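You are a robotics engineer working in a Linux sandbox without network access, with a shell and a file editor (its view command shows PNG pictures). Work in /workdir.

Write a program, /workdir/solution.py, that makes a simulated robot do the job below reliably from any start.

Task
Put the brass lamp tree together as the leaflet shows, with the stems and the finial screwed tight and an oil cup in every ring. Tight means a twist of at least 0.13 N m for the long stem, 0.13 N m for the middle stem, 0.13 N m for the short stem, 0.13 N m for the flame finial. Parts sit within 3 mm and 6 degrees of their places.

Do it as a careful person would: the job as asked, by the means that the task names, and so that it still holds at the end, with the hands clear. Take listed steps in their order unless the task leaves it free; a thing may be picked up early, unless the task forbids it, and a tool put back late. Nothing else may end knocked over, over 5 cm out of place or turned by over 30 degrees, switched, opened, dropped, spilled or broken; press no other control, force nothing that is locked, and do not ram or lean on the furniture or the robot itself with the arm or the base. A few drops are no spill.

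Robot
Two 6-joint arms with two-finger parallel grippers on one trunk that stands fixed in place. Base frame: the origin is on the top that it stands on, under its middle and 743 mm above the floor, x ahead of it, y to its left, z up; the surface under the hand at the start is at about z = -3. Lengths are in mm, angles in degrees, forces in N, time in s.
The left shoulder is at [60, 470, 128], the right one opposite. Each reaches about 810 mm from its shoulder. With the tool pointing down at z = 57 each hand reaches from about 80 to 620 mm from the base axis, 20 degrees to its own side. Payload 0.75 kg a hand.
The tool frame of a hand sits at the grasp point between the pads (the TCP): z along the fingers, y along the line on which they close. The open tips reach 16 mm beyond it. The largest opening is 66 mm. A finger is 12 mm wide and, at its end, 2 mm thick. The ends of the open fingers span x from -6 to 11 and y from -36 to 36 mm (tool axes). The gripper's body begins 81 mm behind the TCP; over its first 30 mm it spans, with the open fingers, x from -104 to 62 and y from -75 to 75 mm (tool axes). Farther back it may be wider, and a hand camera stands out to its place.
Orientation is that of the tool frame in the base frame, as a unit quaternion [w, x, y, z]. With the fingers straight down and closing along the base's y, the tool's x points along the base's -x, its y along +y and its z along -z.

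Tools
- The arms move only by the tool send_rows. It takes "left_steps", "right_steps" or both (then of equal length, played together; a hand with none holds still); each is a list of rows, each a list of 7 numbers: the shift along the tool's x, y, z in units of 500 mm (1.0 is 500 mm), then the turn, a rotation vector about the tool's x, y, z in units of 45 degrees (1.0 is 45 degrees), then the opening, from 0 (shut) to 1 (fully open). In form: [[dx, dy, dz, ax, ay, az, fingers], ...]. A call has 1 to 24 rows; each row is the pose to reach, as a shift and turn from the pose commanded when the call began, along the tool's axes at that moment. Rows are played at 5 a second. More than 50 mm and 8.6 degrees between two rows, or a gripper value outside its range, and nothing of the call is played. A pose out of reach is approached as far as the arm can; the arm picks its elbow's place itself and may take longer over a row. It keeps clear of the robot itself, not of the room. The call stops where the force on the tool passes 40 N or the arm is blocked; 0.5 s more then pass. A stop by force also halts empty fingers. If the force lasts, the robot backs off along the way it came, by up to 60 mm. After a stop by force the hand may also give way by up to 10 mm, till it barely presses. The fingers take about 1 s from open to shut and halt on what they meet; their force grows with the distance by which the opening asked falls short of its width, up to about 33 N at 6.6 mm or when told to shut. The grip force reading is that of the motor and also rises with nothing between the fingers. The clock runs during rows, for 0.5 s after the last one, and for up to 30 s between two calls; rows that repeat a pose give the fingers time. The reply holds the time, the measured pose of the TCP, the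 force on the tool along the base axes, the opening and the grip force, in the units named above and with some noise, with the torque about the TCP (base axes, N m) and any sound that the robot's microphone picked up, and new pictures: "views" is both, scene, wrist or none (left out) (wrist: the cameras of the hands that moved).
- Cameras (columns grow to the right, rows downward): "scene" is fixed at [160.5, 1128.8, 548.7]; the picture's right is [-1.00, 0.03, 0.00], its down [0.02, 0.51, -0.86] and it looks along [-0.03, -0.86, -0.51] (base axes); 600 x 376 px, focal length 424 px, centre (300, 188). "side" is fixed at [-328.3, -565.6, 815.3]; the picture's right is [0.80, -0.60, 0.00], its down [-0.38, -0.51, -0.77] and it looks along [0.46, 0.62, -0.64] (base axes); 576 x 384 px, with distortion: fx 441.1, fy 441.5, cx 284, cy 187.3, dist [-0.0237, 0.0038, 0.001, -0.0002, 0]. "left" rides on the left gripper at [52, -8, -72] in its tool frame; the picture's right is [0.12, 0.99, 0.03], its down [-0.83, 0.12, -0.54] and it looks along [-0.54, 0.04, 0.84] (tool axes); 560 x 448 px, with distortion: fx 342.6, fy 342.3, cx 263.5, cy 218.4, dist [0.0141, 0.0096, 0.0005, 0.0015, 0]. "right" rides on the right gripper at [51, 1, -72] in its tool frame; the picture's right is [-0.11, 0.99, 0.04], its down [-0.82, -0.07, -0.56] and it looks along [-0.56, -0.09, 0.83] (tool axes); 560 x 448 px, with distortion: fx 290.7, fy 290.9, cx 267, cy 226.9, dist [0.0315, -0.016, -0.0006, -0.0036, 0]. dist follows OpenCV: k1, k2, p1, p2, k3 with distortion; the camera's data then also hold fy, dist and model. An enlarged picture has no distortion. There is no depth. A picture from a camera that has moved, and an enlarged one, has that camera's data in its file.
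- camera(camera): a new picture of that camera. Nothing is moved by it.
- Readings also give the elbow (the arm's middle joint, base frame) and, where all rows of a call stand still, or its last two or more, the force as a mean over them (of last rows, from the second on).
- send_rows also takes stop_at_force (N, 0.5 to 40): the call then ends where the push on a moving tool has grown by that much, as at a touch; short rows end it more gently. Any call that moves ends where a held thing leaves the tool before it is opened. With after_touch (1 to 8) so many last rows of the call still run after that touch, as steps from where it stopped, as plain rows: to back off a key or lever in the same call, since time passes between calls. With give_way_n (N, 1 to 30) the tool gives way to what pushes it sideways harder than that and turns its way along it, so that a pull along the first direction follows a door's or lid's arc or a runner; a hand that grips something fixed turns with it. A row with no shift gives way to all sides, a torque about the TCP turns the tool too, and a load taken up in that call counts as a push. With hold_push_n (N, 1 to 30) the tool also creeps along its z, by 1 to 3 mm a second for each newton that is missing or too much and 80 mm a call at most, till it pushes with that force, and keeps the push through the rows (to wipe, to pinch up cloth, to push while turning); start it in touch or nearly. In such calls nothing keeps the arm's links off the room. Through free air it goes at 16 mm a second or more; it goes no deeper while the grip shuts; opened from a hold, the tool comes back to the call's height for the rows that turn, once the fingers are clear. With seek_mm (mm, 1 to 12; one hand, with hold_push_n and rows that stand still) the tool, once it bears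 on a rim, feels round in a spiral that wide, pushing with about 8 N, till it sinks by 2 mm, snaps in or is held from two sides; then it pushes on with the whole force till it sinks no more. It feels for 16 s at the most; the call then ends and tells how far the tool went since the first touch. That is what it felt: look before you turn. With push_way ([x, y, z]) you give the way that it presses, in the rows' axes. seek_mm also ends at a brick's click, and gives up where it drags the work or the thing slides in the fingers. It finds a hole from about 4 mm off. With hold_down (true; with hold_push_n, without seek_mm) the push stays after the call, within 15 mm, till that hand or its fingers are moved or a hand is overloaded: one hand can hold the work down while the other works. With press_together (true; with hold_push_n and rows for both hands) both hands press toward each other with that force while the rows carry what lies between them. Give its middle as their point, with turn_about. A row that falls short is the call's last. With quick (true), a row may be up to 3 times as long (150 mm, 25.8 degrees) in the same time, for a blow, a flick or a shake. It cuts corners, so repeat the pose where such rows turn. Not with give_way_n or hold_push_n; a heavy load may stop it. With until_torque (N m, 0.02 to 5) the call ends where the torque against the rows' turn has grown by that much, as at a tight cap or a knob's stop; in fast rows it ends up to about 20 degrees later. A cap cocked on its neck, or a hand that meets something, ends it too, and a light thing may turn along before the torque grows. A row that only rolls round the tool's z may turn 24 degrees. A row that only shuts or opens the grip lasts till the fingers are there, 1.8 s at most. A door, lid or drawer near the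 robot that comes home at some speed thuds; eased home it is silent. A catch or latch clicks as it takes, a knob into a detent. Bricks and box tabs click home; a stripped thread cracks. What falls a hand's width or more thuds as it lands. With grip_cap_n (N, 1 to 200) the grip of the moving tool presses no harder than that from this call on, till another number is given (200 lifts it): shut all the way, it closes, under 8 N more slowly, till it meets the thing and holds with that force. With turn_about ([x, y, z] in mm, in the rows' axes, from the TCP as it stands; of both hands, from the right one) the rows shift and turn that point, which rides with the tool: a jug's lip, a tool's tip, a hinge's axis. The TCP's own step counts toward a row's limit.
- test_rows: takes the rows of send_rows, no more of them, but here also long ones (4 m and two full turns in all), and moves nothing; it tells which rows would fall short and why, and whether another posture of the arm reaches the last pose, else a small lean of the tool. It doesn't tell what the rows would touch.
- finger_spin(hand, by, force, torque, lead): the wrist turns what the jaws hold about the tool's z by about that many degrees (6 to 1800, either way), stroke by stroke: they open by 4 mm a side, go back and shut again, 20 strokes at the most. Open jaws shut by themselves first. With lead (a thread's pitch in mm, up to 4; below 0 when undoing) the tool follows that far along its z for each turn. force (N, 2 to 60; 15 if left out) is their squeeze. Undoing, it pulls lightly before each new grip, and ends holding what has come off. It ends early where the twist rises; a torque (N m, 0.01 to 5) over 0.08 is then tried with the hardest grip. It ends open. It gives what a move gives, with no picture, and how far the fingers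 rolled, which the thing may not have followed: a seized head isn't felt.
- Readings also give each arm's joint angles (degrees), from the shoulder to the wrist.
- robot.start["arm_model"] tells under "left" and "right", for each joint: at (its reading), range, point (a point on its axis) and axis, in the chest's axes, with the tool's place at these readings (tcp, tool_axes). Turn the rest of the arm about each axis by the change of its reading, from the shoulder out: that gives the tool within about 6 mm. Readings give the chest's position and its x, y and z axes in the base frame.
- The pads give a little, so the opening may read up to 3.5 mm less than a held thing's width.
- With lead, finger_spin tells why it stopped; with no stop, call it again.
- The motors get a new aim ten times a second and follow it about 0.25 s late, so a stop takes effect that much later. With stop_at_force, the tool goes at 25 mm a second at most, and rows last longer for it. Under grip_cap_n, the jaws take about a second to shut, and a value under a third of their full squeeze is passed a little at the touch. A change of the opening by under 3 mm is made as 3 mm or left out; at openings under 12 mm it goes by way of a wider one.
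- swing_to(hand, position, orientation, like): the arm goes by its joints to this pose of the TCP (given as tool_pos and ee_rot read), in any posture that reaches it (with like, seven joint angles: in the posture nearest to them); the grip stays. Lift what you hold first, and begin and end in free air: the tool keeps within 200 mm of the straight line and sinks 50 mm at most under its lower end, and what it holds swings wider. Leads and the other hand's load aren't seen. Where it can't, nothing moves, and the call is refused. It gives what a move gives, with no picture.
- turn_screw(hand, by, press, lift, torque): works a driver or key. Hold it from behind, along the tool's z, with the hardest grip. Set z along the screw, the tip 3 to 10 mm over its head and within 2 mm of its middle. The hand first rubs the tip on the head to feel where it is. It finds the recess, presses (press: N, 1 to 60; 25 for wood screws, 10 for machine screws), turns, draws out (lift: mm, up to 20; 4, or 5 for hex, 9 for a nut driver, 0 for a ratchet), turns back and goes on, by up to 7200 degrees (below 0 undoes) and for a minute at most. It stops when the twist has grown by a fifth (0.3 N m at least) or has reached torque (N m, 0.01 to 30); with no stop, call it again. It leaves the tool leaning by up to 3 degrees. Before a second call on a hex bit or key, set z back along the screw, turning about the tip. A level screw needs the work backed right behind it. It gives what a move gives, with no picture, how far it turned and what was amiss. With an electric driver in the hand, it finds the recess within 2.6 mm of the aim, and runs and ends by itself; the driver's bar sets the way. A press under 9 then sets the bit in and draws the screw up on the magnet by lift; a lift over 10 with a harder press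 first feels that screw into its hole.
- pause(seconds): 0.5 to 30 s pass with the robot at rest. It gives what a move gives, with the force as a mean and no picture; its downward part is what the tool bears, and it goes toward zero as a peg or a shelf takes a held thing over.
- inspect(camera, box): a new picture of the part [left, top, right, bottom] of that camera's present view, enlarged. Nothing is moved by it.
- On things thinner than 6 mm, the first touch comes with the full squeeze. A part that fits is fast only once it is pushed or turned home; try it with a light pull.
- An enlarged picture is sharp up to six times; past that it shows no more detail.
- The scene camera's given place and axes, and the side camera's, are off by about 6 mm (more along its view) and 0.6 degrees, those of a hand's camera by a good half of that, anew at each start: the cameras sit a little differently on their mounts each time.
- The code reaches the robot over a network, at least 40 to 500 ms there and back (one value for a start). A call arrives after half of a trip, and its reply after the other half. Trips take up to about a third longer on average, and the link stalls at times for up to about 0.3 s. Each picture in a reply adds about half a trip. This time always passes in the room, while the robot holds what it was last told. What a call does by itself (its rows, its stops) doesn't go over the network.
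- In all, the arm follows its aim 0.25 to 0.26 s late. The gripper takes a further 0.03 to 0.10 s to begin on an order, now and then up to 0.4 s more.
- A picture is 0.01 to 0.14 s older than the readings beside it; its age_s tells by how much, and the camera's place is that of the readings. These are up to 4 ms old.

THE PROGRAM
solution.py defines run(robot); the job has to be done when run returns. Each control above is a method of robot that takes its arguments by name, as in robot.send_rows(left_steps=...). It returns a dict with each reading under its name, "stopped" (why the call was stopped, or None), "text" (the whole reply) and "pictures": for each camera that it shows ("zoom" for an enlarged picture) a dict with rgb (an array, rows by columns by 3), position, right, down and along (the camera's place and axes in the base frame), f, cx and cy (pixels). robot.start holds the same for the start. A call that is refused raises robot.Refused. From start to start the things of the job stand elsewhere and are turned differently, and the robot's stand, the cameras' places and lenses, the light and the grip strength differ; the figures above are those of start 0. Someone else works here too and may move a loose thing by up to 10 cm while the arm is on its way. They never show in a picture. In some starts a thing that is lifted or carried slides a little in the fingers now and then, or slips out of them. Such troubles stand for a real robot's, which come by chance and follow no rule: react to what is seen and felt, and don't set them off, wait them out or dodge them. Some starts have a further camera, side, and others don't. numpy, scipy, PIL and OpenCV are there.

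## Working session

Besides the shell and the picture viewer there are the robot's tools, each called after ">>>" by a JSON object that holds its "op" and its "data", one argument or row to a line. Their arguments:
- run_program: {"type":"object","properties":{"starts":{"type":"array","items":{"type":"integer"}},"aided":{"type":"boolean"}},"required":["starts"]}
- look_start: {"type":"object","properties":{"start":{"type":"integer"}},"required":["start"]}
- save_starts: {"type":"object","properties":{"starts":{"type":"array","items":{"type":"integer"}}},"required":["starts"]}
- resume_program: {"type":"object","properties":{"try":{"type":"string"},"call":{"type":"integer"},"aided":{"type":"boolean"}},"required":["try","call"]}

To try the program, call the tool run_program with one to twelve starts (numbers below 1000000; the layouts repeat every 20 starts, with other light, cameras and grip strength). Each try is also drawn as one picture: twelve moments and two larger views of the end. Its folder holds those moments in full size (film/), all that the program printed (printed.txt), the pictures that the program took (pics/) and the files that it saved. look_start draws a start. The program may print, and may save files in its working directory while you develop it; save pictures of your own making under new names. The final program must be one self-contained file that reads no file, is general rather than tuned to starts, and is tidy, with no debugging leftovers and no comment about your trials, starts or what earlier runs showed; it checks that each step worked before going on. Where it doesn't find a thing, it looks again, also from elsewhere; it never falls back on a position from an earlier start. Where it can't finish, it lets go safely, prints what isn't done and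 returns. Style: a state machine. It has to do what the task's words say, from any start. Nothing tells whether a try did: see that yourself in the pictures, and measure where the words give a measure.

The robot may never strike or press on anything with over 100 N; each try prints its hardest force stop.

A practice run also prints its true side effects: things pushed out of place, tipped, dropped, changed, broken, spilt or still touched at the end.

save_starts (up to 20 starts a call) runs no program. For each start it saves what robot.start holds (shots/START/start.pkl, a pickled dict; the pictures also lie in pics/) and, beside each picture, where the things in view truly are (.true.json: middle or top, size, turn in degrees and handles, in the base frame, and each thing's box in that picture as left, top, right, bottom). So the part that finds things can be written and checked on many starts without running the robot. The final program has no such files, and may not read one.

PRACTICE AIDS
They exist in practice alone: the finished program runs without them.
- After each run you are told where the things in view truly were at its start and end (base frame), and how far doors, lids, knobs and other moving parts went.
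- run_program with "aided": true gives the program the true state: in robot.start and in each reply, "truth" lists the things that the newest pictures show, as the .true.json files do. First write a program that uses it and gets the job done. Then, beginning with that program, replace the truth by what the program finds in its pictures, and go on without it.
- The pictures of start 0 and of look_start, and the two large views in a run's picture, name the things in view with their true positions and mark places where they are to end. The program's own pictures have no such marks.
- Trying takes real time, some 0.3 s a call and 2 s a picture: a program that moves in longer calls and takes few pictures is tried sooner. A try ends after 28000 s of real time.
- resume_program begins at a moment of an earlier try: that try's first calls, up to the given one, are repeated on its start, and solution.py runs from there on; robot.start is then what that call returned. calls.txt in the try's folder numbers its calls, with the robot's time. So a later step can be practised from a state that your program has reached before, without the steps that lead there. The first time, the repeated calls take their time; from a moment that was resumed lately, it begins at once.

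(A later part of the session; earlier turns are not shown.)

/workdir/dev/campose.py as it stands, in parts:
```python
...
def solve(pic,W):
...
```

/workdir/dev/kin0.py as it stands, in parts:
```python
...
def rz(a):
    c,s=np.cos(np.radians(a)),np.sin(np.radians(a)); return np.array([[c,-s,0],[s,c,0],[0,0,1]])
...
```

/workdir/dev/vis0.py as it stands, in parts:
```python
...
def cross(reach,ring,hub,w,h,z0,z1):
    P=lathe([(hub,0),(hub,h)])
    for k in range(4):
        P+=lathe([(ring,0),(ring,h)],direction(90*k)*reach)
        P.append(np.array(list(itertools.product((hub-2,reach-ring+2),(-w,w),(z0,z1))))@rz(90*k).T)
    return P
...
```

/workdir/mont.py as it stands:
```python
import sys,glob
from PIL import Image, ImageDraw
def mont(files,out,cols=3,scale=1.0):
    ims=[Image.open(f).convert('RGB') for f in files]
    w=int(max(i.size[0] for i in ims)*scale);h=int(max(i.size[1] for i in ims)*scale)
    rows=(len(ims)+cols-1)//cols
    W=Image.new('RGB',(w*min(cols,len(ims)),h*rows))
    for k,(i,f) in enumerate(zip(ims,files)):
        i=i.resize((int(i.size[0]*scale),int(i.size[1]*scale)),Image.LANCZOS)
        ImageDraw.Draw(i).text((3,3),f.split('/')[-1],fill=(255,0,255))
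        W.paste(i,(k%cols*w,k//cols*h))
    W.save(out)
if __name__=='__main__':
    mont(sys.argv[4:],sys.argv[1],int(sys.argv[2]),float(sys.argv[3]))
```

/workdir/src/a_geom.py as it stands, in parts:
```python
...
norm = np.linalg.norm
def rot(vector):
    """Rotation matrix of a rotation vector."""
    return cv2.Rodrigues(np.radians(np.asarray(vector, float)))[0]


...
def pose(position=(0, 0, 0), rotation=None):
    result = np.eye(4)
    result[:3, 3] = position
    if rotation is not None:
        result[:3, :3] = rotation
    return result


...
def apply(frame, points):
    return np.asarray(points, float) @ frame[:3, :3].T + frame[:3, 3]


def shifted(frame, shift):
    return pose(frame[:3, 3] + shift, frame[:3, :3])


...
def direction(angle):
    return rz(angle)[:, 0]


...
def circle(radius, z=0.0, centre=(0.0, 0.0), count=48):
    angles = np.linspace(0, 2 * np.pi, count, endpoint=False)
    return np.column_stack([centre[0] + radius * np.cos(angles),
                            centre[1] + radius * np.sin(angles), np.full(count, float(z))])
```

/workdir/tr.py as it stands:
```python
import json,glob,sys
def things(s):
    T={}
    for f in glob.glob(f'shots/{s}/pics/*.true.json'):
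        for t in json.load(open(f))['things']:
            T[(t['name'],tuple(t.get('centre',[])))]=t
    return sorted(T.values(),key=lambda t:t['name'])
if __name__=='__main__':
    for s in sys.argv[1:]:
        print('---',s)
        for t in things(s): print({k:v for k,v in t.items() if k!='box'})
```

```bash
cd /workdir && cat dev/kin0.py && cat dev/vis0.py && cat dev/e3.py
```

```text
import numpy as np, pickle, time
from scipy.spatial.transform import Rotation as Rot
SIGN={'left':-1.0,'right':1.0}
def rx(a):
    c,s=np.cos(np.radians(a)),np.sin(np.radians(a)); return np.array([[1,0,0],[0,c,-s],[0,s,c]])
def ry(a):
    c,s=np.cos(np.radians(a)),np.sin(np.radians(a)); return np.array([[c,0,s],[0,1,0],[-s,0,c]])
def rz(a):
    c,s=np.cos(np.radians(a)),np.sin(np.radians(a)); return np.array([[c,-s,0],[s,c,0],[0,0,1]])
def quat2R(q): return Rot.from_quat([q[1],q[2],q[3],q[0]]).as_matrix()
def R2quat(R):
    x,y,z,w=Rot.from_matrix(R).as_quat(); return [float(w),float(x),float(y),float(z)]
DOWN=np.diag([-1.,1,-1])
def qof(hand,a):
    s=SIGN[hand]; return np.array([s*a[0],a[1],a[3],s*a[4],a[5],s*a[6]])
def fk(hand,q):
    p=np.array([60.,-470*SIGN[hand],128.2])
    R=rz(q[0])@ry(q[1]); p=p+R@[60,0,300]
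    R=R@ry(q[2]-90); p=p+R@[300,0,0]
    R=R@rx(q[3])@ry(q[4])@rx(q[5]); p=p+R@[199.8,0,0]
    return p,R@ry(90)
def tool(yaw=0,pitch=0,roll=0):
    return rz(yaw)@ry(-pitch)@DOWN@rz(roll)
class Log:
    def __init__(s,robot):
        s.r=robot; s.start=robot.start; s.Refused=robot.Refused; s.log=[('start',{},robot.start)]; s.last=robot.start
    def __getattr__(s,n):
        def f(**k):
            try: r=getattr(s.r,n)(**k)
            except s.Refused as e:
                print('REFUSED',n,e); raise
            s.log.append((n,k,r))
            if 'left_tool_pos' in r or 'right_tool_pos' in r: s.last={**s.last,**r}
            return r
        return f
    def save(s): pickle.dump(s.log,open('log.pkl','wb'))
class Arm0:
    def __init__(s,robot,hand):
        s.r=robot; s.h=hand; s.g=1.0
        s.p,s.R=s.meas()
    def meas(s): return np.array(s.r.last[s.h+'_tool_pos']),quat2R(s.r.last[s.h+'_ee_rot'])
    def swing(s,p,R):
        r=s.r.swing_to(hand=s.h,position=[float(v) for v in p],orientation=R2quat(R)); s.p,s.R=np.array(p,float),R; return r
    def rows(s,p,R,g=None,step=40,astep=8,hold=0):
        d=s.R.T@(np.array(p)-s.p); w=Rot.from_matrix(s.R.T@R).as_rotvec(degrees=True)
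        n=int(max(1,np.ceil(np.linalg.norm(d)/step),np.ceil(np.linalg.norm(w)/astep)))
        if g is not None: s.g=g
        return [[float(v) for v in (*(d*min(k/n,1)/500),*(w*min(k/n,1)/45),s.g)] for k in range(1,n+1+hold)]
    def go(s,p,R=None,g=None,step=40,astep=8,hold=0,**k):
        R=s.R if R is None else R
        while True:
            rows=s.rows(p,R,g,step,astep,hold)
            if len(rows)<=24: break
            rows=rows[:20]
            s.r.send_rows(**{s.h+'_steps':rows})
            s.p,s.R=s.p+s.R@np.array(rows[-1][:3])*500,s.R@Rot.from_rotvec(np.array(rows[-1][3:6])*45,degrees=True).as_matrix()
        r=s.r.send_rows(**{s.h+'_steps':rows},**k)
        s.p,s.R=np.array(p,float),R
        r['cmd']=(s.h,s.p,s.R)
        return r
    def rep(s,tag=''):
        p,R=s.meas(); L=s.r.last
        print(tag,s.h,'t',L['clock'],'cmd',s.p.round(1),'err',(p-s.p).round(1),Rot.from_matrix(R@s.R.T).as_rotvec(degrees=True).round(2),'F',L[s.h+'_contact_force'],'T',L[s.h+'_wrist_torque'],'w',L[s.h+'_grip_width'],L[s.h+'_grip_force'],L['stopped'])
LIM=np.array([[-175,175],[-104,70],[2,178],[-175,175],[-105,126],[-175,175.]])
def ik(hand,p,R):
    w=np.array(p,float)-199.8*R[:,2]-[60.,-470*SIGN[hand],128.2]
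    r=np.hypot(w[0],w[1]); d=np.hypot(r,w[2]); L1=np.hypot(60,300)
    if d>L1+300-1: return None
    q0=np.degrees(np.arctan2(w[1],w[0]))
    a=np.degrees(np.arccos((L1**2+d*d-300**2)/(2*L1*d))); b=np.degrees(np.arccos((L1**2+300**2-d*d)/(2*L1*300)))
    off=np.degrees(np.arctan2(60,300))
    q1=90-np.degrees(np.arctan2(w[2],r))-a-off; q2=180-b+off
    M=(rz(q0)@ry(q1+q2-90)).T@R@ry(-90)
    q4=np.degrees(np.arccos(np.clip(M[0,0],-1,1))); q3=np.degrees(np.arctan2(M[1,0],-M[2,0])); q5=np.degrees(np.arctan2(M[0,1],M[0,2]))
    q=np.array([q0,q1,q2,q3,q4,q5])
    return q if np.all(q>LIM[:,0]+1) and np.all(q<LIM[:,1]-1) else None
exec(open('/workdir/src/a_geom.py').read())
import pickle,json,glob
class Picture:
    def __init__(s,d):
        s.rgb=d['rgb']; s.f=np.array([d['f'],d.get('fy',d['f'])]); s.c=np.array([d['cx'],d['cy']])-0.5*HALF
        s.dist=np.array(d.get('dist',np.zeros(5)),float)
        U,_,V=np.linalg.svd(np.column_stack([d['right'],d['down'],d['along']]))
        s.given=pose(d['position'],U@V)
        s.im=cv2.GaussianBlur(s.rgb.astype(np.float32),(0,0),0.7)
        s.brass=(s.im[...,0]-s.im[...,2])/(s.im[...,0]+s.im[...,2]+12)
    def pix(s,X):
        x,y=X[:,0]/X[:,2],X[:,1]/X[:,2]; r=x*x+y*y; k1,k2,p1,p2,k3=s.dist
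        g=1+r*(k1+r*(k2+r*k3))
        return np.column_stack([x*g+2*p1*x*y+p2*(r+2*x*x),y*g+p1*(r+2*y*y)+2*p2*x*y])*s.f+s.c
    def flat(s,uv):
        K=np.array([[s.f[0],0,s.c[0]],[0,s.f[1],s.c[1]],[0,0,1]])
        return cv2.undistortPoints(np.asarray(uv,float).reshape(-1,1,2),K,s.dist).reshape(-1,2)
HALF=1
def lathe(prof,c=(0,0)):
    return [np.vstack([circle(r0,z0,c),circle(r1,z1,c)]) for (r0,z0),(r1,z1) in zip(prof[:-1],prof[1:]) if abs(z1-z0)>1e-6]
def cross(reach,ring,hub,w,h,z0,z1):
    P=lathe([(hub,0),(hub,h)])
    for k in range(4):
        P+=lathe([(ring,0),(ring,h)],direction(90*k)*reach)
        P.append(np.array(list(itertools.product((hub-2,reach-ring+2),(-w,w),(z0,z1))))@rz(90*k).T)
    return P
def outline(pieces,T,pic,step=3.0):
    hulls=[];base=0;A=[];B=[];own=[]
    V=np.vstack(pieces); UV=pic.pix(apply(T,V))
    for i,P in enumerate(pieces):
        idx=cv2.convexHull(UV[base:base+len(P)].astype(np.float32),returnPoints=False)[:,0]+base
        A.append(idx);B.append(np.roll(idx,-1));own.append(np.full(len(idx),i));base+=len(P)
    first=np.cumsum([0]+[len(a) for a in A[:-1]])
    A,B,own=map(np.concatenate,(A,B,own))
    d=UV[B]-UV[A]; L=norm(d,axis=1)+1e-9; N=np.column_stack([d[:,1],-d[:,0]])/L[:,None]
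    cum=np.concatenate([[0],np.cumsum(L)]); t=np.arange(step/2,cum[-1],step); e=np.searchsorted(cum,t)-1; w=((t-cum[e])/L[e])[:,None]
    uv=UV[A[e]]*(1-w)+UV[B[e]]*w
    D=np.maximum.reduceat((uv+0.3*N[e])@N.T-(N*UV[A]).sum(1),first,axis=1)
    k=D.min(1)>0.1
    e,w=e[k],w[k]
    return A[e],B[e],w,uv[k],N[e]
def sample(img,P): return cv2.remap(img,P[...,0].astype(np.float32),P[...,1].astype(np.float32),cv2.INTER_LINEAR,borderMode=cv2.BORDER_REPLICATE)
def edges(pic,uv,n,reach):
    t=np.arange(-reach-5,reach+5.01,0.5); P=uv[:,None]+t[None,:,None]*n[:,None]
    b=sample(pic.brass,P); c=sample(pic.im,P)
    st=(b[:,6:-14]+b[:,8:-12]-b[:,12:-8]-b[:,14:-6])/2
    j=np.argmax(st*(1-0.4*(t[10:-10]/reach)**2),1); I=np.arange(len(uv)); strength=st[I,j]; j+=10
    g=np.zeros_like(b); g[:,1:-1]=((c[:,2:]-c[:,:-2])**2).sum(2)
    win=j[:,None]+np.arange(-4,5); k=j+np.argmax(g[I[:,None],win]*np.exp(-np.arange(-4,5)**2/18),1)-4
    g0,g1,g2=np.sqrt(g[I,k-1]),np.sqrt(g[I,k]),np.sqrt(g[I,k+1])
    off=t[k]+0.5*np.clip(0.5*(g0-g2)/np.minimum(g0-2*g1+g2,-1e-6),-1,1)
    q=uv+off[:,None]*n; H,W=pic.brass.shape
    out=c[I,j+8]
    ok=(strength>0.12)&(q[:,0]>3)&(q[:,1]>3)&(q[:,0]<W-4)&(q[:,1]<H-4)&(out[:,1]>out[:,0]*1.08)
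    return q,ok
def loadpic(f):
    d=json.load(open(f[:-4]+'.json')); d['rgb']=cv2.imread(f)[...,::-1].copy(); return Picture(d)
def run(robot):
    robot=Log(robot)
    try: main(robot)
    finally: robot.save()
def z(robot,cam,P,rad):
    pc=robot.start['pictures'][cam]
    d=np.array(P)-pc['position']; z=d@pc['along']; u=pc['cx']+pc['f']*(d@pc['right'])/z; v=pc['cy']+pc['f']*(d@pc['down'])/z; k=pc['f']*rad/z
    robot.inspect(camera=cam,box=[int(max(0,u-k)),int(max(0,v-k)),int(u+k),int(min(376,v+k))])
def main(robot):
    A={h:Arm0(robot,h) for h in SIGN}
    for h in SIGN: A[h].swing([330,-SIGN[h]*400,240],tool())
    A['left'].swing([230,200,300],tool(-90,57))
    a=A['right']
    for yaw,g in ((0,1),(90,1),(90,.4),(180,0)):
        a.go([230,-250,240],tool(yaw),g=g,hold=3)
        robot.inspect(camera='left',box=[140,120,390,320])
        robot.inspect(camera='left',box=[215,135,315,215])
    A['left'].swing([300,330,200],tool(-130,57)); robot.camera(camera='left')
    A['left'].swing([250,300,300],tool(-40,30)); robot.camera(camera='left')
    A['right'].swing([250,-150,300],tool(30,30)); a.go(a.p,g=1,hold=4,views='wrist')
    for b in ([100,60,330,240],[230,60,460,240],[100,200,330,380],[230,200,460,380]): robot.inspect(camera='right',box=b)
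```

View /workdir/start0/pics/000_side.png

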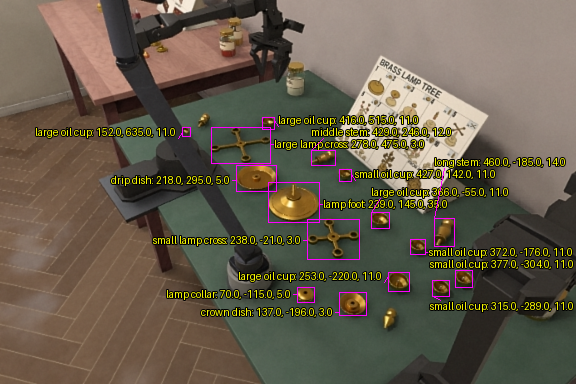

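```bash
cd /workdir && ls runs/004_start0/pics | head -100 | tr '\n' ' ' && ls runs/005_start0/pics | tr '\n' ' ' && python3 mont.py pics/m1.png 4 0.6 runs/004_start0/pics/0{07,12,42,47,17,54,59,60,23,33,31,79}_*.png && python3 mont.py pics/m2.png 4 0.6 runs/005_start0/pics/0{06,07,10,11,13,14,17,18,27,28,29,30}_*.png; python3 tr.py 0
```

```text
000_left.json 000_left.png 000_right.json 000_right.png 000_scene.json 000_scene.png 000_side.json 000_side.png 006_left.json 006_left.png 007_zoom.json 007_zoom.png 011_left.json 011_left.png 012_zoom.json 012_zoom.png 016_left.json 016_left.png 017_zoom.json 017_zoom.png 021_left.json 021_left.png 022_zoom.json 022_zoom.png 023_zoom.json 023_zoom.png 024_zoom.json 024_zoom.png 025_zoom.json 025_zoom.png 026_zoom.json 026_zoom.png 030_left.json 030_left.png 031_zoom.json 031_zoom.png 032_zoom.json 032_zoom.png 033_zoom.json 033_zoom.png 037_left.json 037_left.png 041_right.json 041_right.png 042_zoom.json 042_zoom.png 046_right.json 046_right.png 047_zoom.json 047_zoom.png 048_zoom.json 048_zoom.png 052_right.json 052_right.png 054_zoom.json 054_zoom.png 057_right.json 057_right.png 059_zoom.json 059_zoom.png 060_zoom.json 060_zoom.png 064_right.json 064_right.png 065_zoom.json 065_zoom.png 066_zoom.json 066_zoom.png 067_zoom.json 067_zoom.png 068_zoom.json 068_zoom.png 069_zoom.json 069_zoom.png 070_zoom.json 070_zoom.png 074_right.json 074_right.png 075_zoom.json 075_zoom.png 077_zoom.json 077_zoom.png 078_zoom.json 078_zoom.png 079_zoom.json 079_zoom.png 080_zoom.json 080_zoom.png 084_right.json 084_right.png 085_scene.json 085_scene.png 086_zoom.json 086_zoom.png 087_zoom.json 087_zoom.png 088_zoom.json 088_zoom.png 089_side.json 089_side.png 000_left.json 000_left.png 000_right.json 000_right.png 000_scene.json 000_scene.png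 000_side.json 000_side.png 006_zoom.json 006_zoom.png 007_zoom.json 007_zoom.png 010_zoom.json 010_zoom.png 011_zoom.json 011_zoom.png 013_zoom.json 013_zoom.png 014_zoom.json 014_zoom.png 017_zoom.json 017_zoom.png 018_zoom.json 018_zoom.png 020_left.json 020_left.png 023_left.json 023_left.png 025_right.json 025_right.png 027_zoom.json 027_zoom.png 028_zoom.json 028_zoom.png 029_zoom.json 029_zoom.png 030_zoom.json 030_zoom.png --- 0
{'name': 'crown dish', 'centre': [137.0, -196.0, 3.0], 'size': [59.0, 59.0, 10.0], 'yaw': 41.0, 'tilt': 0, 'foot_top_z': [-3.0, 8.0]}
{'name': 'drip dish', 'centre': [218.0, 295.0, 5.0], 'size': [119.0, 119.0, 15.0], 'yaw': -81.0, 'tilt': 0, 'foot_top_z': [-3.0, 12.0]}
{'name': 'lamp collar', 'centre': [70.0, -115.0, 5.0], 'size': [36.0, 36.0, 15.0], 'yaw': 73.0, 'tilt': 0, 'foot_top_z': [-3.0, 12.0]}
{'name': 'lamp foot', 'centre': [239.0, 145.0, 35.0], 'size': [139.0, 139.0, 76.0], 'yaw': -100.0, 'tilt': 0, 'foot_top_z': [-3.0, 73.0]}
{'name': 'large lamp cross', 'centre': [278.0, 475.0, 3.0], 'size': [197.0, 197.0, 10.0], 'yaw': -111.0, 'tilt': 0, 'foot_top_z': [-3.0, 8.0]}
{'name': 'large oil cup', 'centre': [152.0, 635.0, 11.0], 'size': [45.0, 42.0, 26.0], 'yaw': 38.0, 'tilt': 0, 'foot_top_z': [-3.0, 24.0]}
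{'name': 'large oil cup', 'centre': [253.0, -220.0, 11.0], 'size': [45.0, 42.0, 26.0], 'yaw': -114.0, 'tilt': 0, 'foot_top_z': [-3.0, 24.0]}
{'name': 'large oil cup', 'centre': [416.0, 515.0, 11.0], 'size': [45.0, 42.0, 26.0], 'yaw': -126.0, 'tilt': 0, 'foot_top_z': [-3.0, 24.0]}
{'name': 'large oil cup', 'centre': [366.0, -55.0, 11.0], 'size': [45.0, 42.0, 26.0], 'yaw': -13.0, 'tilt': 0, 'foot_top_z': [-3.0, 24.0]}
{'name': 'long stem', 'centre': [460.0, -185.0, 14.0], 'size': [34.0, 34.0, 88.0], 'yaw': -160.0, 'tilt': 94, 'foot_top_z': [-6.0, 33.0]}
{'name': 'middle stem', 'centre': [429.0, 246.0, 12.0], 'size': [31.0, 31.0, 76.0], 'yaw': 171.0, 'tilt': 95, 'foot_top_z': [-6.0, 31.0]}
{'name': 'small lamp cross', 'centre': [238.0, -21.0, 3.0], 'size': [130.0, 130.0, 10.0], 'yaw': -30.0, 'tilt': 0, 'foot_top_z': [-3.0, 8.0]}
{'name': 'small oil cup', 'centre': [377.0, -304.0, 11.0], 'size': [36.0, 34.0, 26.0], 'yaw': -123.0, 'tilt': 0, 'foot_top_z': [-3.0, 24.0]}
{'name': 'small oil cup', 'centre': [427.0, 142.0, 11.0], 'size': [36.0, 34.0, 26.0], 'yaw': 165.0, 'tilt': 0, 'foot_top_z': [-3.0, 24.0]}
{'name': 'small oil cup', 'centre': [372.0, -176.0, 11.0], 'size': [36.0, 34.0, 26.0], 'yaw': 172.0, 'tilt': 0, 'foot_top_z': [-3.0, 24.0]}
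{'name': 'small oil cup', 'centre': [315.0, -289.0, 11.0], 'size': [36.0, 34.0, 26.0], 'yaw': -38.0, 'tilt': 0, 'foot_top_z': [-3.0, 24.0]}
```

View /workdir/pics/m1.png

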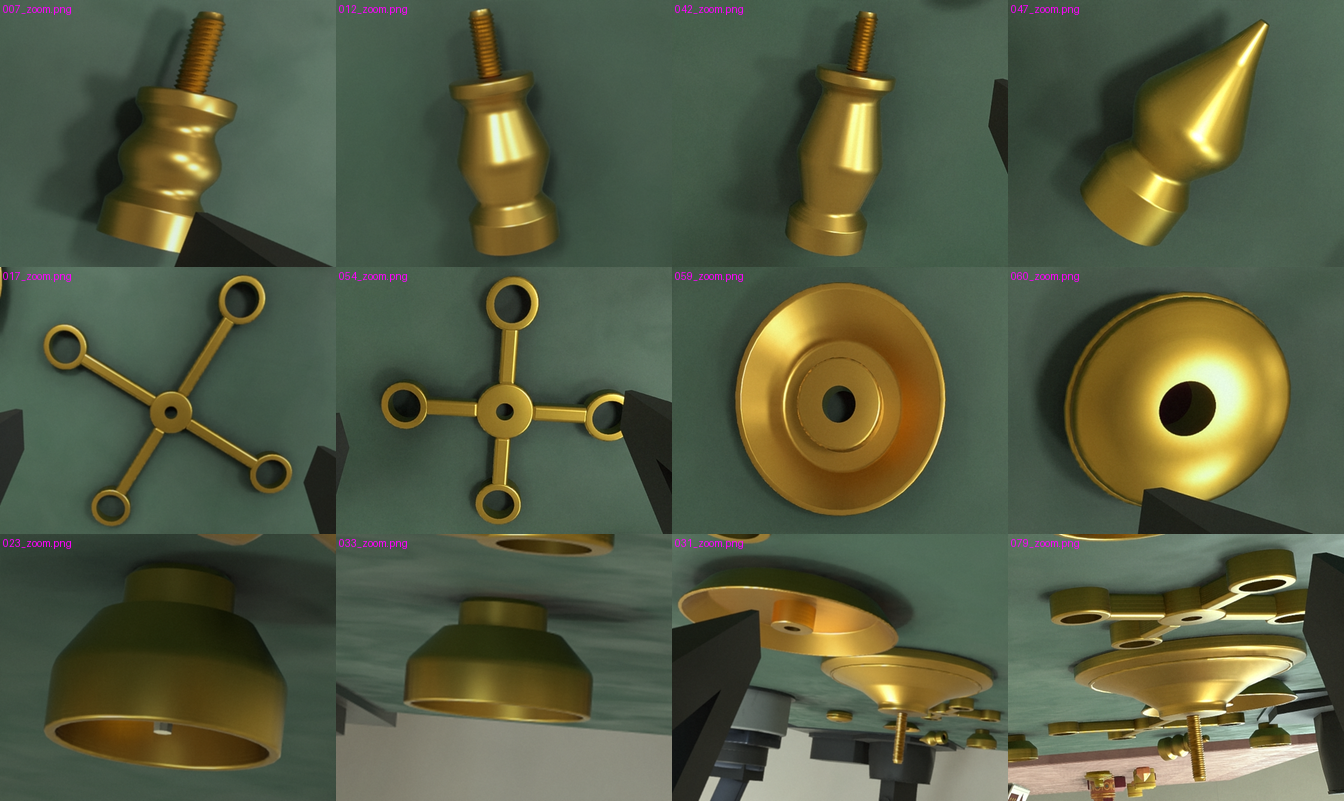

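View /workdir/pics/m2.png

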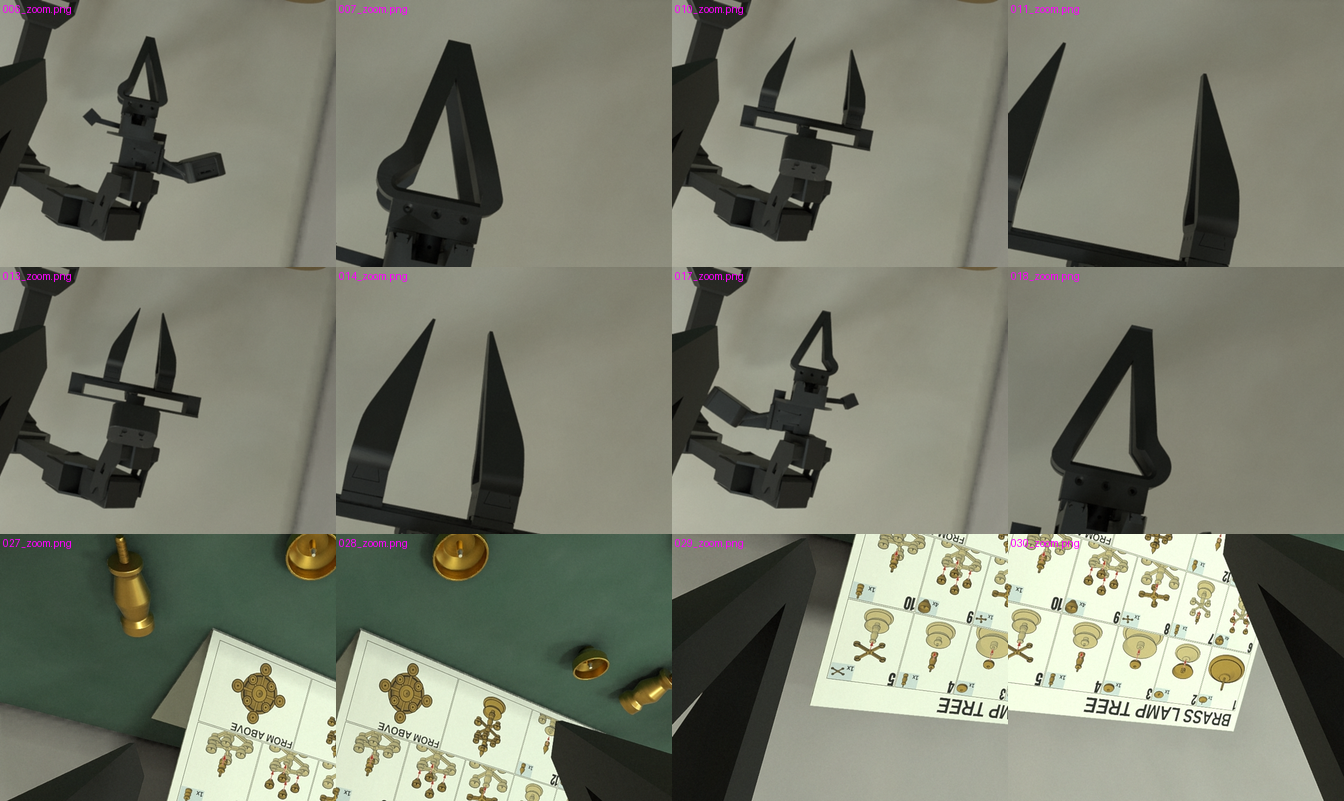

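```bash
cd /workdir && cat > src/b_parts.py <<'EOF'
# --------------------------------------------------------------------------------------
# The parts of the kit at their nominal size; each stands on z = 0 of its own frame
# --------------------------------------------------------------------------------------


def turned(profile, centre=(0.0, 0.0)):
    """Convex slices of the round body with this (radius, height) profile."""
    return [np.vstack([circle(*low, centre), circle(*high, centre)])
            for low, high in zip(profile, profile[1:]) if high[1] > low[1]]


class Part:
    """Convex pieces give the outline; rims are the sharp circles that show from above."""

    def __init__(self, name, pieces, rims, seat, count=1, lying=None, rings=()):
        self.name, self.pieces, self.rims = name, pieces, rims
        self.seat = seat        # height of the face that carries the next part
        self.count = count
        self.lying = lying      # tilt at which it rests on its side, if it does
        self.rings = rings      # middles of the rings of a cross
        self.points = np.vstack(pieces)
        self.height = self.points[:, 2].max()
        self.radius = norm(self.points[:, :2], axis=1).max()


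def round_part(name, profile, rims, seat, **more):
    return Part(name, turned(profile), [circle(*rim) for rim in rims], seat, **more)


def cross_part(name, reach, ring, bore, hub=14.4, height=10.3):
    rings = [direction(90 * k) * reach for k in range(4)]
    pieces = turned([(hub, 0), (hub, height)])
    rims = [circle(hub, height), circle(4.5, height)]
    bar = np.array(list(itertools.product((hub - 2, reach - ring + 2), (-3.4, 3.4), (1.5, 8.8))))
    for k, middle in enumerate(rings):
        pieces += turned([(ring, 0), (ring, height)], middle) + [bar @ rz(90 * k).T]
        rims += [circle(ring, height, middle), circle(bore, height, middle)]
    return Part(name, pieces, rims, height, rings=rings)


def stem_part(name, profile, top, lying):
    flange, seat = profile[-1]
    stud = [(3.8, seat), (3.8, top)]
    return round_part(name, profile + stud, [(flange, seat)], seat, lying=lying)


FOOT = round_part("foot", [(70, 0), (70, 5.7), (35, 20), (19, 32), (19.5, 36), (3.8, 36), (3.8, 76)],
                  [(70, 5.7), (19.5, 36)], 36)
DISH = round_part("drip dish", [(47, 0), (60, 15)], [(60, 15), (11.5, 15), (4.5, 15)], 15)
COLLAR = round_part("collar", [(12, 0), (17, 3), (18, 7.5), (17, 12), (12, 15)], [(4.5, 15)], 15)
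CROWN = round_part("crown dish", [(17, 0), (30, 10.3)], [(30, 10.3), (11.5, 10.3), (4.5, 10.3)], 10.3)
LARGE_CROSS = cross_part("large cross", 85, 14.3, 10.9)
SMALL_CROSS = cross_part("small cross", 53, 12.4, 8.7)
LARGE_CUP = round_part("large cup", [(10.2, 0), (10.2, 7), (14, 7), (20.8, 16), (21.2, 25)],
                       [(21.2, 25), (20, 25)], 7, count=4)
SMALL_CUP = round_part("small cup", [(8.1, 0), (8.1, 7), (11.7, 7), (17, 15.5), (17.2, 25)],
                       [(17.2, 25), (16, 25)], 7, count=4)
LONG_STEM = stem_part("long stem", [(15.7, 0), (15.7, 10), (11.3, 15.3), (17, 33.9), (10.8, 58.8),
                                    (14.5, 63), (14.5, 66)], 89, 94)
MIDDLE_STEM = stem_part("middle stem", [(14.5, 0), (14.5, 9.7), (10.7, 15.2), (15.6, 28.2), (9.7, 46.1),
                                        (13.5, 50), (13.5, 53.5)], 76, 95)
SHORT_STEM = stem_part("short stem", [(13.9, 0), (13.9, 9.5), (10.3, 14.2), (14, 23.3), (9.3, 31.7),
                                      (12.7, 36.5), (12.7, 40.4)], 62, 92)
FINIAL = round_part("finial", [(11.5, 0), (11.5, 10), (8.5, 15), (13, 23), (12, 30), (1, 52)], [], 52,
                    lying=85)
KIT = [FOOT, DISH, COLLAR, LONG_STEM, LARGE_CROSS, LARGE_CUP, MIDDLE_STEM, SMALL_CROSS, SMALL_CUP,
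       SHORT_STEM, CROWN, FINIAL]


EOF
python3 - <<'EOF'
import pickle
L=pickle.load(open('/workdir/runs/004_start0/log.pkl','rb'))
for c,k,r in L[5:9]:
    print(c,{a:b for a,b in k.items() if 'steps' not in a},[x for x in r if x!='pictures'])
    for n,p in r.get('pictures',{}).items(): print('  ',n,{a:(b.shape if a=='rgb' else b) for a,b in p.items()})
print([ (i,k['box'],r['pictures']['zoom']['rgb'].shape[:2]) for i,(c,k,r) in enumerate(L) if c=='inspect'][:6])
L=pickle.load(open('/workdir/runs/005_start0/log.pkl','rb'))
for c,k,r in L:
    if c=='inspect':
        p=r['pictures']['zoom']; print(k,p['rgb'].shape,p['f'],p['cx'],p['cy'],p['along'])
EOF
```

```text
send_rows {'views': 'wrist'} ['stopped', 'text', 'clock', 'left_tool_pos', 'left_ee_rot', 'left_contact_force', 'left_mean force', 'left_wrist_torque', 'left_grip_width', 'left_grip_force', 'left_joint angles', 'left_elbow', 'right_tool_pos', 'right_ee_rot', 'right_contact_force', 'right_mean force', 'right_wrist_torque', 'right_grip_width', 'right_grip_force', 'right_joint angles', 'right_elbow', "left joints allow a turn about the tool's z of", 'chest position', 'chest axes', 'cmd']
   left {'position': array([269.5, 594.2, 231.4]), 'right': array([-0.6685,  0.7438,  0.001 ]), 'down': array([0.7093, 0.637 , 0.302 ]), 'along': array([ 0.224 ,  0.2025, -0.9534]), 'f': 342.6, 'cx': 263.5, 'cy': 218.4, 'fy': 342.3, 'dist': array([0.0141, 0.0096, 0.0005, 0.0015, 0.    ]), 'model': 'radial', 'age_s': 0.045, 'rgb': (448, 560, 3)}
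inspect {'camera': 'left', 'box': [360, 101, 429, 216]} ['stopped', 'text', '3.88 times; it has an f, cx and cy of its own']
   zoom {'position': array([269.5, 594.2, 231.4]), 'right': array([-0.6685,  0.7438,  0.001 ]), 'down': array([0.7093, 0.637 , 0.302 ]), 'along': array([ 0.224 ,  0.2025, -0.9534]), 'f': 1331.0, 'cx': -226.1, 'cy': 454.7, 'age_s': 0.035, 'rgb': (445, 560, 3)}
send_rows {} ['stopped', 'text', 'clock', 'left_tool_pos', 'left_ee_rot', 'left_contact_force', 'left_wrist_torque', 'left_grip_width', 'left_grip_force', 'left_joint angles', 'left_elbow', 'right_tool_pos', 'right_ee_rot', 'right_contact_force', 'right_wrist_torque', 'right_grip_width', 'right_grip_force', 'right_joint angles', 'right_elbow', "left joints allow a turn about the tool's z of", 'chest position', 'chest axes', 'cmd']
swing_to {'hand': 'left', 'position': [410.0, 260.0, 160.0], 'orientation': [-0.12607862007251908, 0.25660481229257065, 0.9576621969425485, 0.033782664431261815]} ['stopped', 'text', 'clock', 'left_tool_pos', 'left_ee_rot', 'left_contact_force', 'left_wrist_torque', 'left_grip_width', 'left_grip_force', 'left_joint angles', 'left_elbow', 'right_tool_pos', 'right_ee_rot', 'right_contact_force', 'right_wrist_torque', 'right_grip_width', 'right_grip_force', 'right_joint angles', 'right_elbow', 'chest position', 'chest axes']
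[(6, [360, 101, 429, 216], (445, 560)), (10, [245, 138, 313, 283], (445, 560)), (14, [184, 51, 392, 262], (445, 560)), (18, [227, 179, 268, 224], (445, 560)), (19, [290, 147, 342, 194], (445, 560)), (20, [260, 200, 339, 252], (445, 560))]
{'camera': 'left', 'box': [140, 120, 390, 320]} (445, 560, 3) 763.5 277.0 219.2 [ 0.0443 -0.9989 -0.0201]
{'camera': 'left', 'box': [215, 135, 315, 215]} (445, 560, 3) 1907.6 271.6 464.3 [ 0.0442 -0.9989 -0.0201]
{'camera': 'left', 'box': [140, 120, 390, 320]} (445, 560, 3) 763.5 277.0 219.2 [ 0.0442 -0.9989 -0.0201]
{'camera': 'left', 'box': [215, 135, 315, 215]} (445, 560, 3) 1907.6 271.6 464.3 [ 0.0442 -0.9989 -0.0201]
{'camera': 'left', 'box': [140, 120, 390, 320]} (445, 560, 3) 763.5 277.0 219.2 [ 0.0442 -0.9989 -0.0201]
{'camera': 'left', 'box': [215, 135, 315, 215]} (445, 560, 3) 1907.6 271.6 464.3 [ 0.0442 -0.9989 -0.0201]
{'camera': 'left', 'box': [140, 120, 390, 320]} (445, 560, 3) 763.5 277.0 219.2 [ 0.0442 -0.9989 -0.0202]
{'camera': 'left', 'box': [215, 135, 315, 215]} (445, 560, 3) 1907.6 271.6 464.3 [ 0.0442 -0.9989 -0.0202]
{'camera': 'right', 'box': [100, 60, 330, 240]} (445, 560, 3) 715.0 404.7 409.7 [ 0.8172  0.3558 -0.4534]
{'camera': 'right', 'box': [230, 60, 460, 240]} (445, 560, 3) 709.9 90.2 408.4 [ 0.8172  0.3558 -0.4534]
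{'camera': 'right', 'box': [100, 200, 330, 380]} (445, 560, 3) 715.4 404.8 68.5 [ 0.8172  0.3558 -0.4534]
{'camera': 'right', 'box': [230, 200, 460, 380]} (445, 560, 3) 710.4 90.0 69.6 [ 0.8172  0.3558 -0.4534]
```

```bash
cd /workdir && cat >> src/a_geom.py <<'EOF'
def nudged(frame, change):
    """The frame shifted by change[:3] and turned about its own origin by change[3:]."""
    return pose(frame[:3, 3] + change[:3], rot(change[3:]) @ frame[:3, :3])


def stretched(frame, factor):
    return pose(frame[:3, 3] * factor, frame[:3, :3])


EOF
cat > src/c_vision.py <<'EOF'
# --------------------------------------------------------------------------------------
# Pictures: brass blobs, and the fit of a part's outline and rims to the edges in a picture
# --------------------------------------------------------------------------------------

BRASS = 0.2     # least redness of brass; the table and the robot have less


class View:
    """One picture and its lens. Points are in the camera's frame."""

    def __init__(self, picture):
        self.focal = np.array([picture["f"], picture.get("fy", picture["f"])])
        self.centre = np.array([picture["cx"], picture["cy"]]) - 0.5
        self.distortion = np.array(picture.get("dist", np.zeros(5)), float)
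        axes = np.column_stack([picture["right"], picture["down"], picture["along"]])
        self.given = pose(picture["position"], Rotation.from_matrix(axes).as_matrix())
        self.image = cv2.GaussianBlur(np.asarray(picture["rgb"], np.float32), (0, 0), 0.9)
        red, blue = self.image[..., 0], self.image[..., 2]
        self.redness = (red - blue) / (red + blue + 12)
        self.size = np.array(red.shape[::-1])
        self.hidden = np.zeros(red.shape, bool)

    def project(self, points):
        x, y = (points[:, :2] / np.maximum(points[:, 2:], 5.0)).T
        k1, k2, p1, p2, k3 = self.distortion
        r = np.minimum(x * x + y * y, 2.0)
        gain = 1 + r * (k1 + r * (k2 + r * k3))
        return self.centre + self.focal * np.column_stack([
            x * gain + 2 * p1 * x * y + p2 * (r + 2 * x * x),
            y * gain + 2 * p2 * x * y + p1 * (r + 2 * y * y)])

    def rays(self, pixels):
        flat = (np.asarray(pixels, float).reshape(-1, 1, 2) - self.centre) / self.focal
        flat = cv2.undistortPoints(flat, np.eye(3), self.distortion).reshape(-1, 2)
        return np.column_stack([flat, np.ones(len(flat))])

    def shows(self, pixels, border=3):
        inside = ((pixels > border) & (pixels < self.size - 1 - border)).all(axis=1)
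        columns, rows = np.clip(np.rint(pixels), 0, self.size - 1).astype(int).T
        return inside & ~self.hidden[rows, columns]

    def paint(self, pieces, margin=0):
        """Mask of the pixels that these convex pieces cover."""
        mask = np.zeros(self.hidden.shape, np.uint8)
        for piece in pieces:
            hull = cv2.convexHull(np.rint(self.project(piece) * 8).astype(np.int32))
            cv2.fillConvexPoly(mask, hull, 1, shift=3)
        return cv2.dilate(mask, np.ones((2 * margin + 1,) * 2, np.uint8)) > 0

    def blobs(self, least):
        """Masks of the patches of brass, holes filled, the largest first."""
        red, green = self.image[..., 0], self.image[..., 1]
        brass = (self.redness > BRASS) | ((red > 200) & (red > 0.97 * green) & (self.redness > 0.08))
        brass = cv2.morphologyEx(brass.astype(np.uint8), cv2.MORPH_CLOSE, np.ones((3, 3), np.uint8))
        borders = cv2.findContours(brass, cv2.RETR_EXTERNAL, cv2.CHAIN_APPROX_SIMPLE)[0]
        borders = sorted((b for b in borders if cv2.contourArea(b) > least), key=cv2.contourArea)
        return [cv2.drawContours(np.zeros_like(brass), [b], 0, 1, -1) > 0 for b in reversed(borders)]

    def edges(self, pixels, normals, outline, reach):
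        """Offset along each normal to the most likely edge, and whether there is one."""
        steps = np.arange(-reach - 3, reach + 3.1, 0.5)
        grid = (pixels[:, None] + steps[:, None] * normals[:, None]).astype(np.float32)
        along = (normals[:, None, ::-1] * [1.5, -1.5]).astype(np.float32)
        one, two = (cv2.remap(self.image, grid + side, None, cv2.INTER_LINEAR,
                              borderMode=cv2.BORDER_REPLICATE) for side in (along, -along))
        colours = (one + two) / 2
        level = colours.mean(axis=(1, 2))[:, None] + 25
        slope = norm(colours[:, 6:-4] - colours[:, 4:-6], axis=2) / level
        skew = norm(one - two, axis=2)[:, 6:-6] / 3 / level
        before, here, after = slope[:, :-2], slope[:, 1:-1], slope[:, 2:]
        redness = (colours[..., 0] - colours[..., 2]) / (colours[..., 0] + colours[..., 2] + 12)
        leaves_brass = np.clip(np.minimum(redness[:, :-12], 2 * BRASS) - redness[:, 12:], 0, 0.3)
        score = here / (here + 0.08) + 4 * outline[:, None] * leaves_brass
        score *= (here >= before) & (here > after) & (here > 0.025) & (here > 2 * skew)
        best = np.argmax(score * np.exp(-0.7 * (steps[6:-6] / reach) ** 2), axis=1)
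        pick = np.arange(len(pixels)), best
        bend = np.minimum(before[pick] - 2 * here[pick] + after[pick], -1e-6)
        offsets = steps[6:-6][best] + np.clip(0.25 * (before[pick] - after[pick]) / bend, -0.5, 0.5)
        return offsets, score[pick] > 0


def contour(view, part, frame, rims=True, count=350):
    """Points on the part's outline and rims that the view shows: points, pixels, normals, kind."""
    shapes = part.pieces + (part.rims if rims else [])
    points = apply(frame, np.vstack(shapes))
    pixels = view.project(points)
    first = np.cumsum([0] + [len(shape) for shape in shapes])
    hulls = [a + cv2.convexHull(pixels[a:b].astype(np.float32), returnPoints=False)[:, 0]
             for a, b in zip(first, first[1:])]
    start, end = np.concatenate(hulls), np.concatenate([np.roll(hull, -1) for hull in hulls])
    sides = np.cumsum([0] + [len(hull) for hull in hulls[:len(part.pieces)]])
    way = pixels[end] - pixels[start]
    length = norm(way, axis=1) + 1e-9
    normals = way[:, ::-1] * [1, -1] / length[:, None]
    run = np.concatenate([[0], np.cumsum(length)])
    spacing = max(3.0, run[-1] / (2 * count))
    marks = np.arange(0.01, run[-1], spacing)
    side = np.searchsorted(run, marks) - 1
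    share = ((marks - run[side]) / length[side])[:, None]
    samples = points[start[side]] * (1 - share) + points[end[side]] * share
    spots = view.project(samples)
    walls = slice(0, sides[-1])
    beyond = (spots + 0.4 * normals[side]) @ normals[walls].T - (normals * pixels[start]).sum(1)[walls]
    covered = np.maximum.reduceat(beyond, sides[:-1], axis=1) < 0.1
    outline = side < sides[-1]
    tops = np.array([piece[:, 2].max() for piece in part.pieces])
    lower = ((samples - frame[:3, 3]) @ frame[:3, 2])[:, None] < tops - 0.5
    keep = ~(covered & (outline[:, None] | lower)).any(axis=1) & view.shows(spots)
    return samples[keep], spots[keep], normals[side][keep], outline[keep]


def slide(view, part, frame, distance):
    """The frame moved across the line of sight to where the contour meets the most edges."""
    _, pixels, normals, _ = contour(view, part, frame, count=200)
    reach = distance * view.focal[0] / frame[2, 3]
    step = max(1.0, reach / 22)
    small = cv2.resize(view.image, None, fx=1 / step, fy=1 / step, interpolation=cv2.INTER_AREA)
    small = np.log(cv2.GaussianBlur(small, (0, 0), 0.6) + 25)
    slope = cv2.Sobel(small, -1, 1, 0) + 1j * cv2.Sobel(small, -1, 0, 1)
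    grain = (slope ** 2).sum(axis=2)
    span = int(reach / step) + 1
    grain = np.pad(grain / (np.abs(grain) + 0.25), span + 1)
    columns, rows = np.rint((pixels + 0.5) / step + 0.5).astype(int).T
    score = np.zeros((2 * span + 1,) * 2)
    for row, column, turn in zip(rows, columns, (normals @ [1, -1j]) ** 2):
        score += (grain[row:row + 2 * span + 1, column:column + 2 * span + 1] * turn).real
    shifts = np.stack(np.meshgrid(*[np.arange(-span, span + 1)] * 2), axis=2).reshape(-1, 2)
    best = np.argmax(score.ravel() * (1 - 0.15 * (shifts ** 2).sum(axis=1) / span ** 2))
    return shifted(frame, [*(shifts[best] * step * frame[2, 3] / view.focal), 0])


Match = collections.namedtuple("Match", "frame information quality")


def fit(view, part, frame, reaches=(5, 4, 3, 2, 2), spread=(5, 5, 5, 3, 3, 3)):
    """Refine a part's frame on the picture's edges; quality is the share of contour found."""
    prior = np.diag(1 / np.square(spread, dtype=float))
    moved = np.zeros(6)
    for reach in reaches:
        points, pixels, normals, outline = contour(view, part, frame, rims=reach <= 5)
        if len(points) < 20:
            return Match(frame, prior, 0.0)
        offsets, found = view.edges(pixels, normals, outline, reach)
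        push = np.column_stack([normals, -(normals * points[:, :2]).sum(axis=1) / points[:, 2]])
        push *= view.focal[0] / points[:, 2:]
        slopes = np.hstack([push, np.radians(np.cross(points - frame[:3, 3], push))])
        change = np.zeros(6)
        for width in np.geomspace(reach, max(0.7, reach / 4), 6):
            weights = found / (1 + ((offsets - slopes @ change) / width) ** 2) ** 2
            information = slopes.T @ (slopes * weights[:, None]) * 100 / len(points) / width ** 2
            pull = slopes.T @ (weights * offsets) * 100 / len(points) / width ** 2
            change = np.linalg.solve(information + prior, pull - prior @ moved)
        frame, moved = nudged(frame, change), moved + change
    return Match(frame, information, float(np.mean(found & (np.abs(offsets - slopes @ change) < 1.2))))


EOF
sed -i '1s/^/import collections\n/' src/a_geom.py
cat > dev/common.py <<'EOF'
import os,sys,pickle,json,glob,time
os.environ['OMP_NUM_THREADS']='1'; os.environ['OPENBLAS_NUM_THREADS']='1'
for f in sorted(glob.glob('/workdir/src/[a-z]_*.py')): exec(compile(open(f).read(),f,'exec'))
np.set_printoptions(precision=2,suppress=True,linewidth=160)
def loadview(f):
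    d=json.load(open(f[:-4]+'.json')); d['rgb']=cv2.imread(f)[...,::-1].copy(); v=View(d); v.rgb=d['rgb']; return v
def overlay(view,part,frame,text='',im=None):
    if im is None:
        im=np.ascontiguousarray(getattr(view,'rgb',view.image)[...,::-1]).astype(np.uint8).copy()
        im[view.hidden]=im[view.hidden]*0.7+np.array([60,0,0])
    P,uv,n,o=contour(view,part,frame)
    if len(P):
        off,ok=view.edges(uv,n,o,2)
        for p,g in zip(uv,ok&(np.abs(off)<1.2)): cv2.circle(im,tuple(np.rint(p*8).astype(int)),9,(255,120,0) if g else (0,0,255),-1,cv2.LINE_AA,3)
    cv2.putText(im,text,(5,im.shape[0]-10),0,0.7,(255,255,255),2)
    return im
def sheet(ims,out,cols=4,scale=0.6):
    w,h=int(560*scale),int(445*scale); rows=(len(ims)+cols-1)//cols; S=np.zeros((rows*h,cols*w,3),np.uint8)
    for i,im in enumerate(ims): S[i//cols*h:i//cols*h+h,i%cols*w:i%cols*w+w]=cv2.resize(im,(w,h),interpolation=cv2.INTER_AREA)
    cv2.imwrite(out,S)
EOF
python3 mont.py pics/m1.png 4 0.6 runs/004_start0/pics/0{22,24,25,26,32,48,65,66,67,68,69,70,75,77,78,80}_zoom.png
```

```text
(no output)
```

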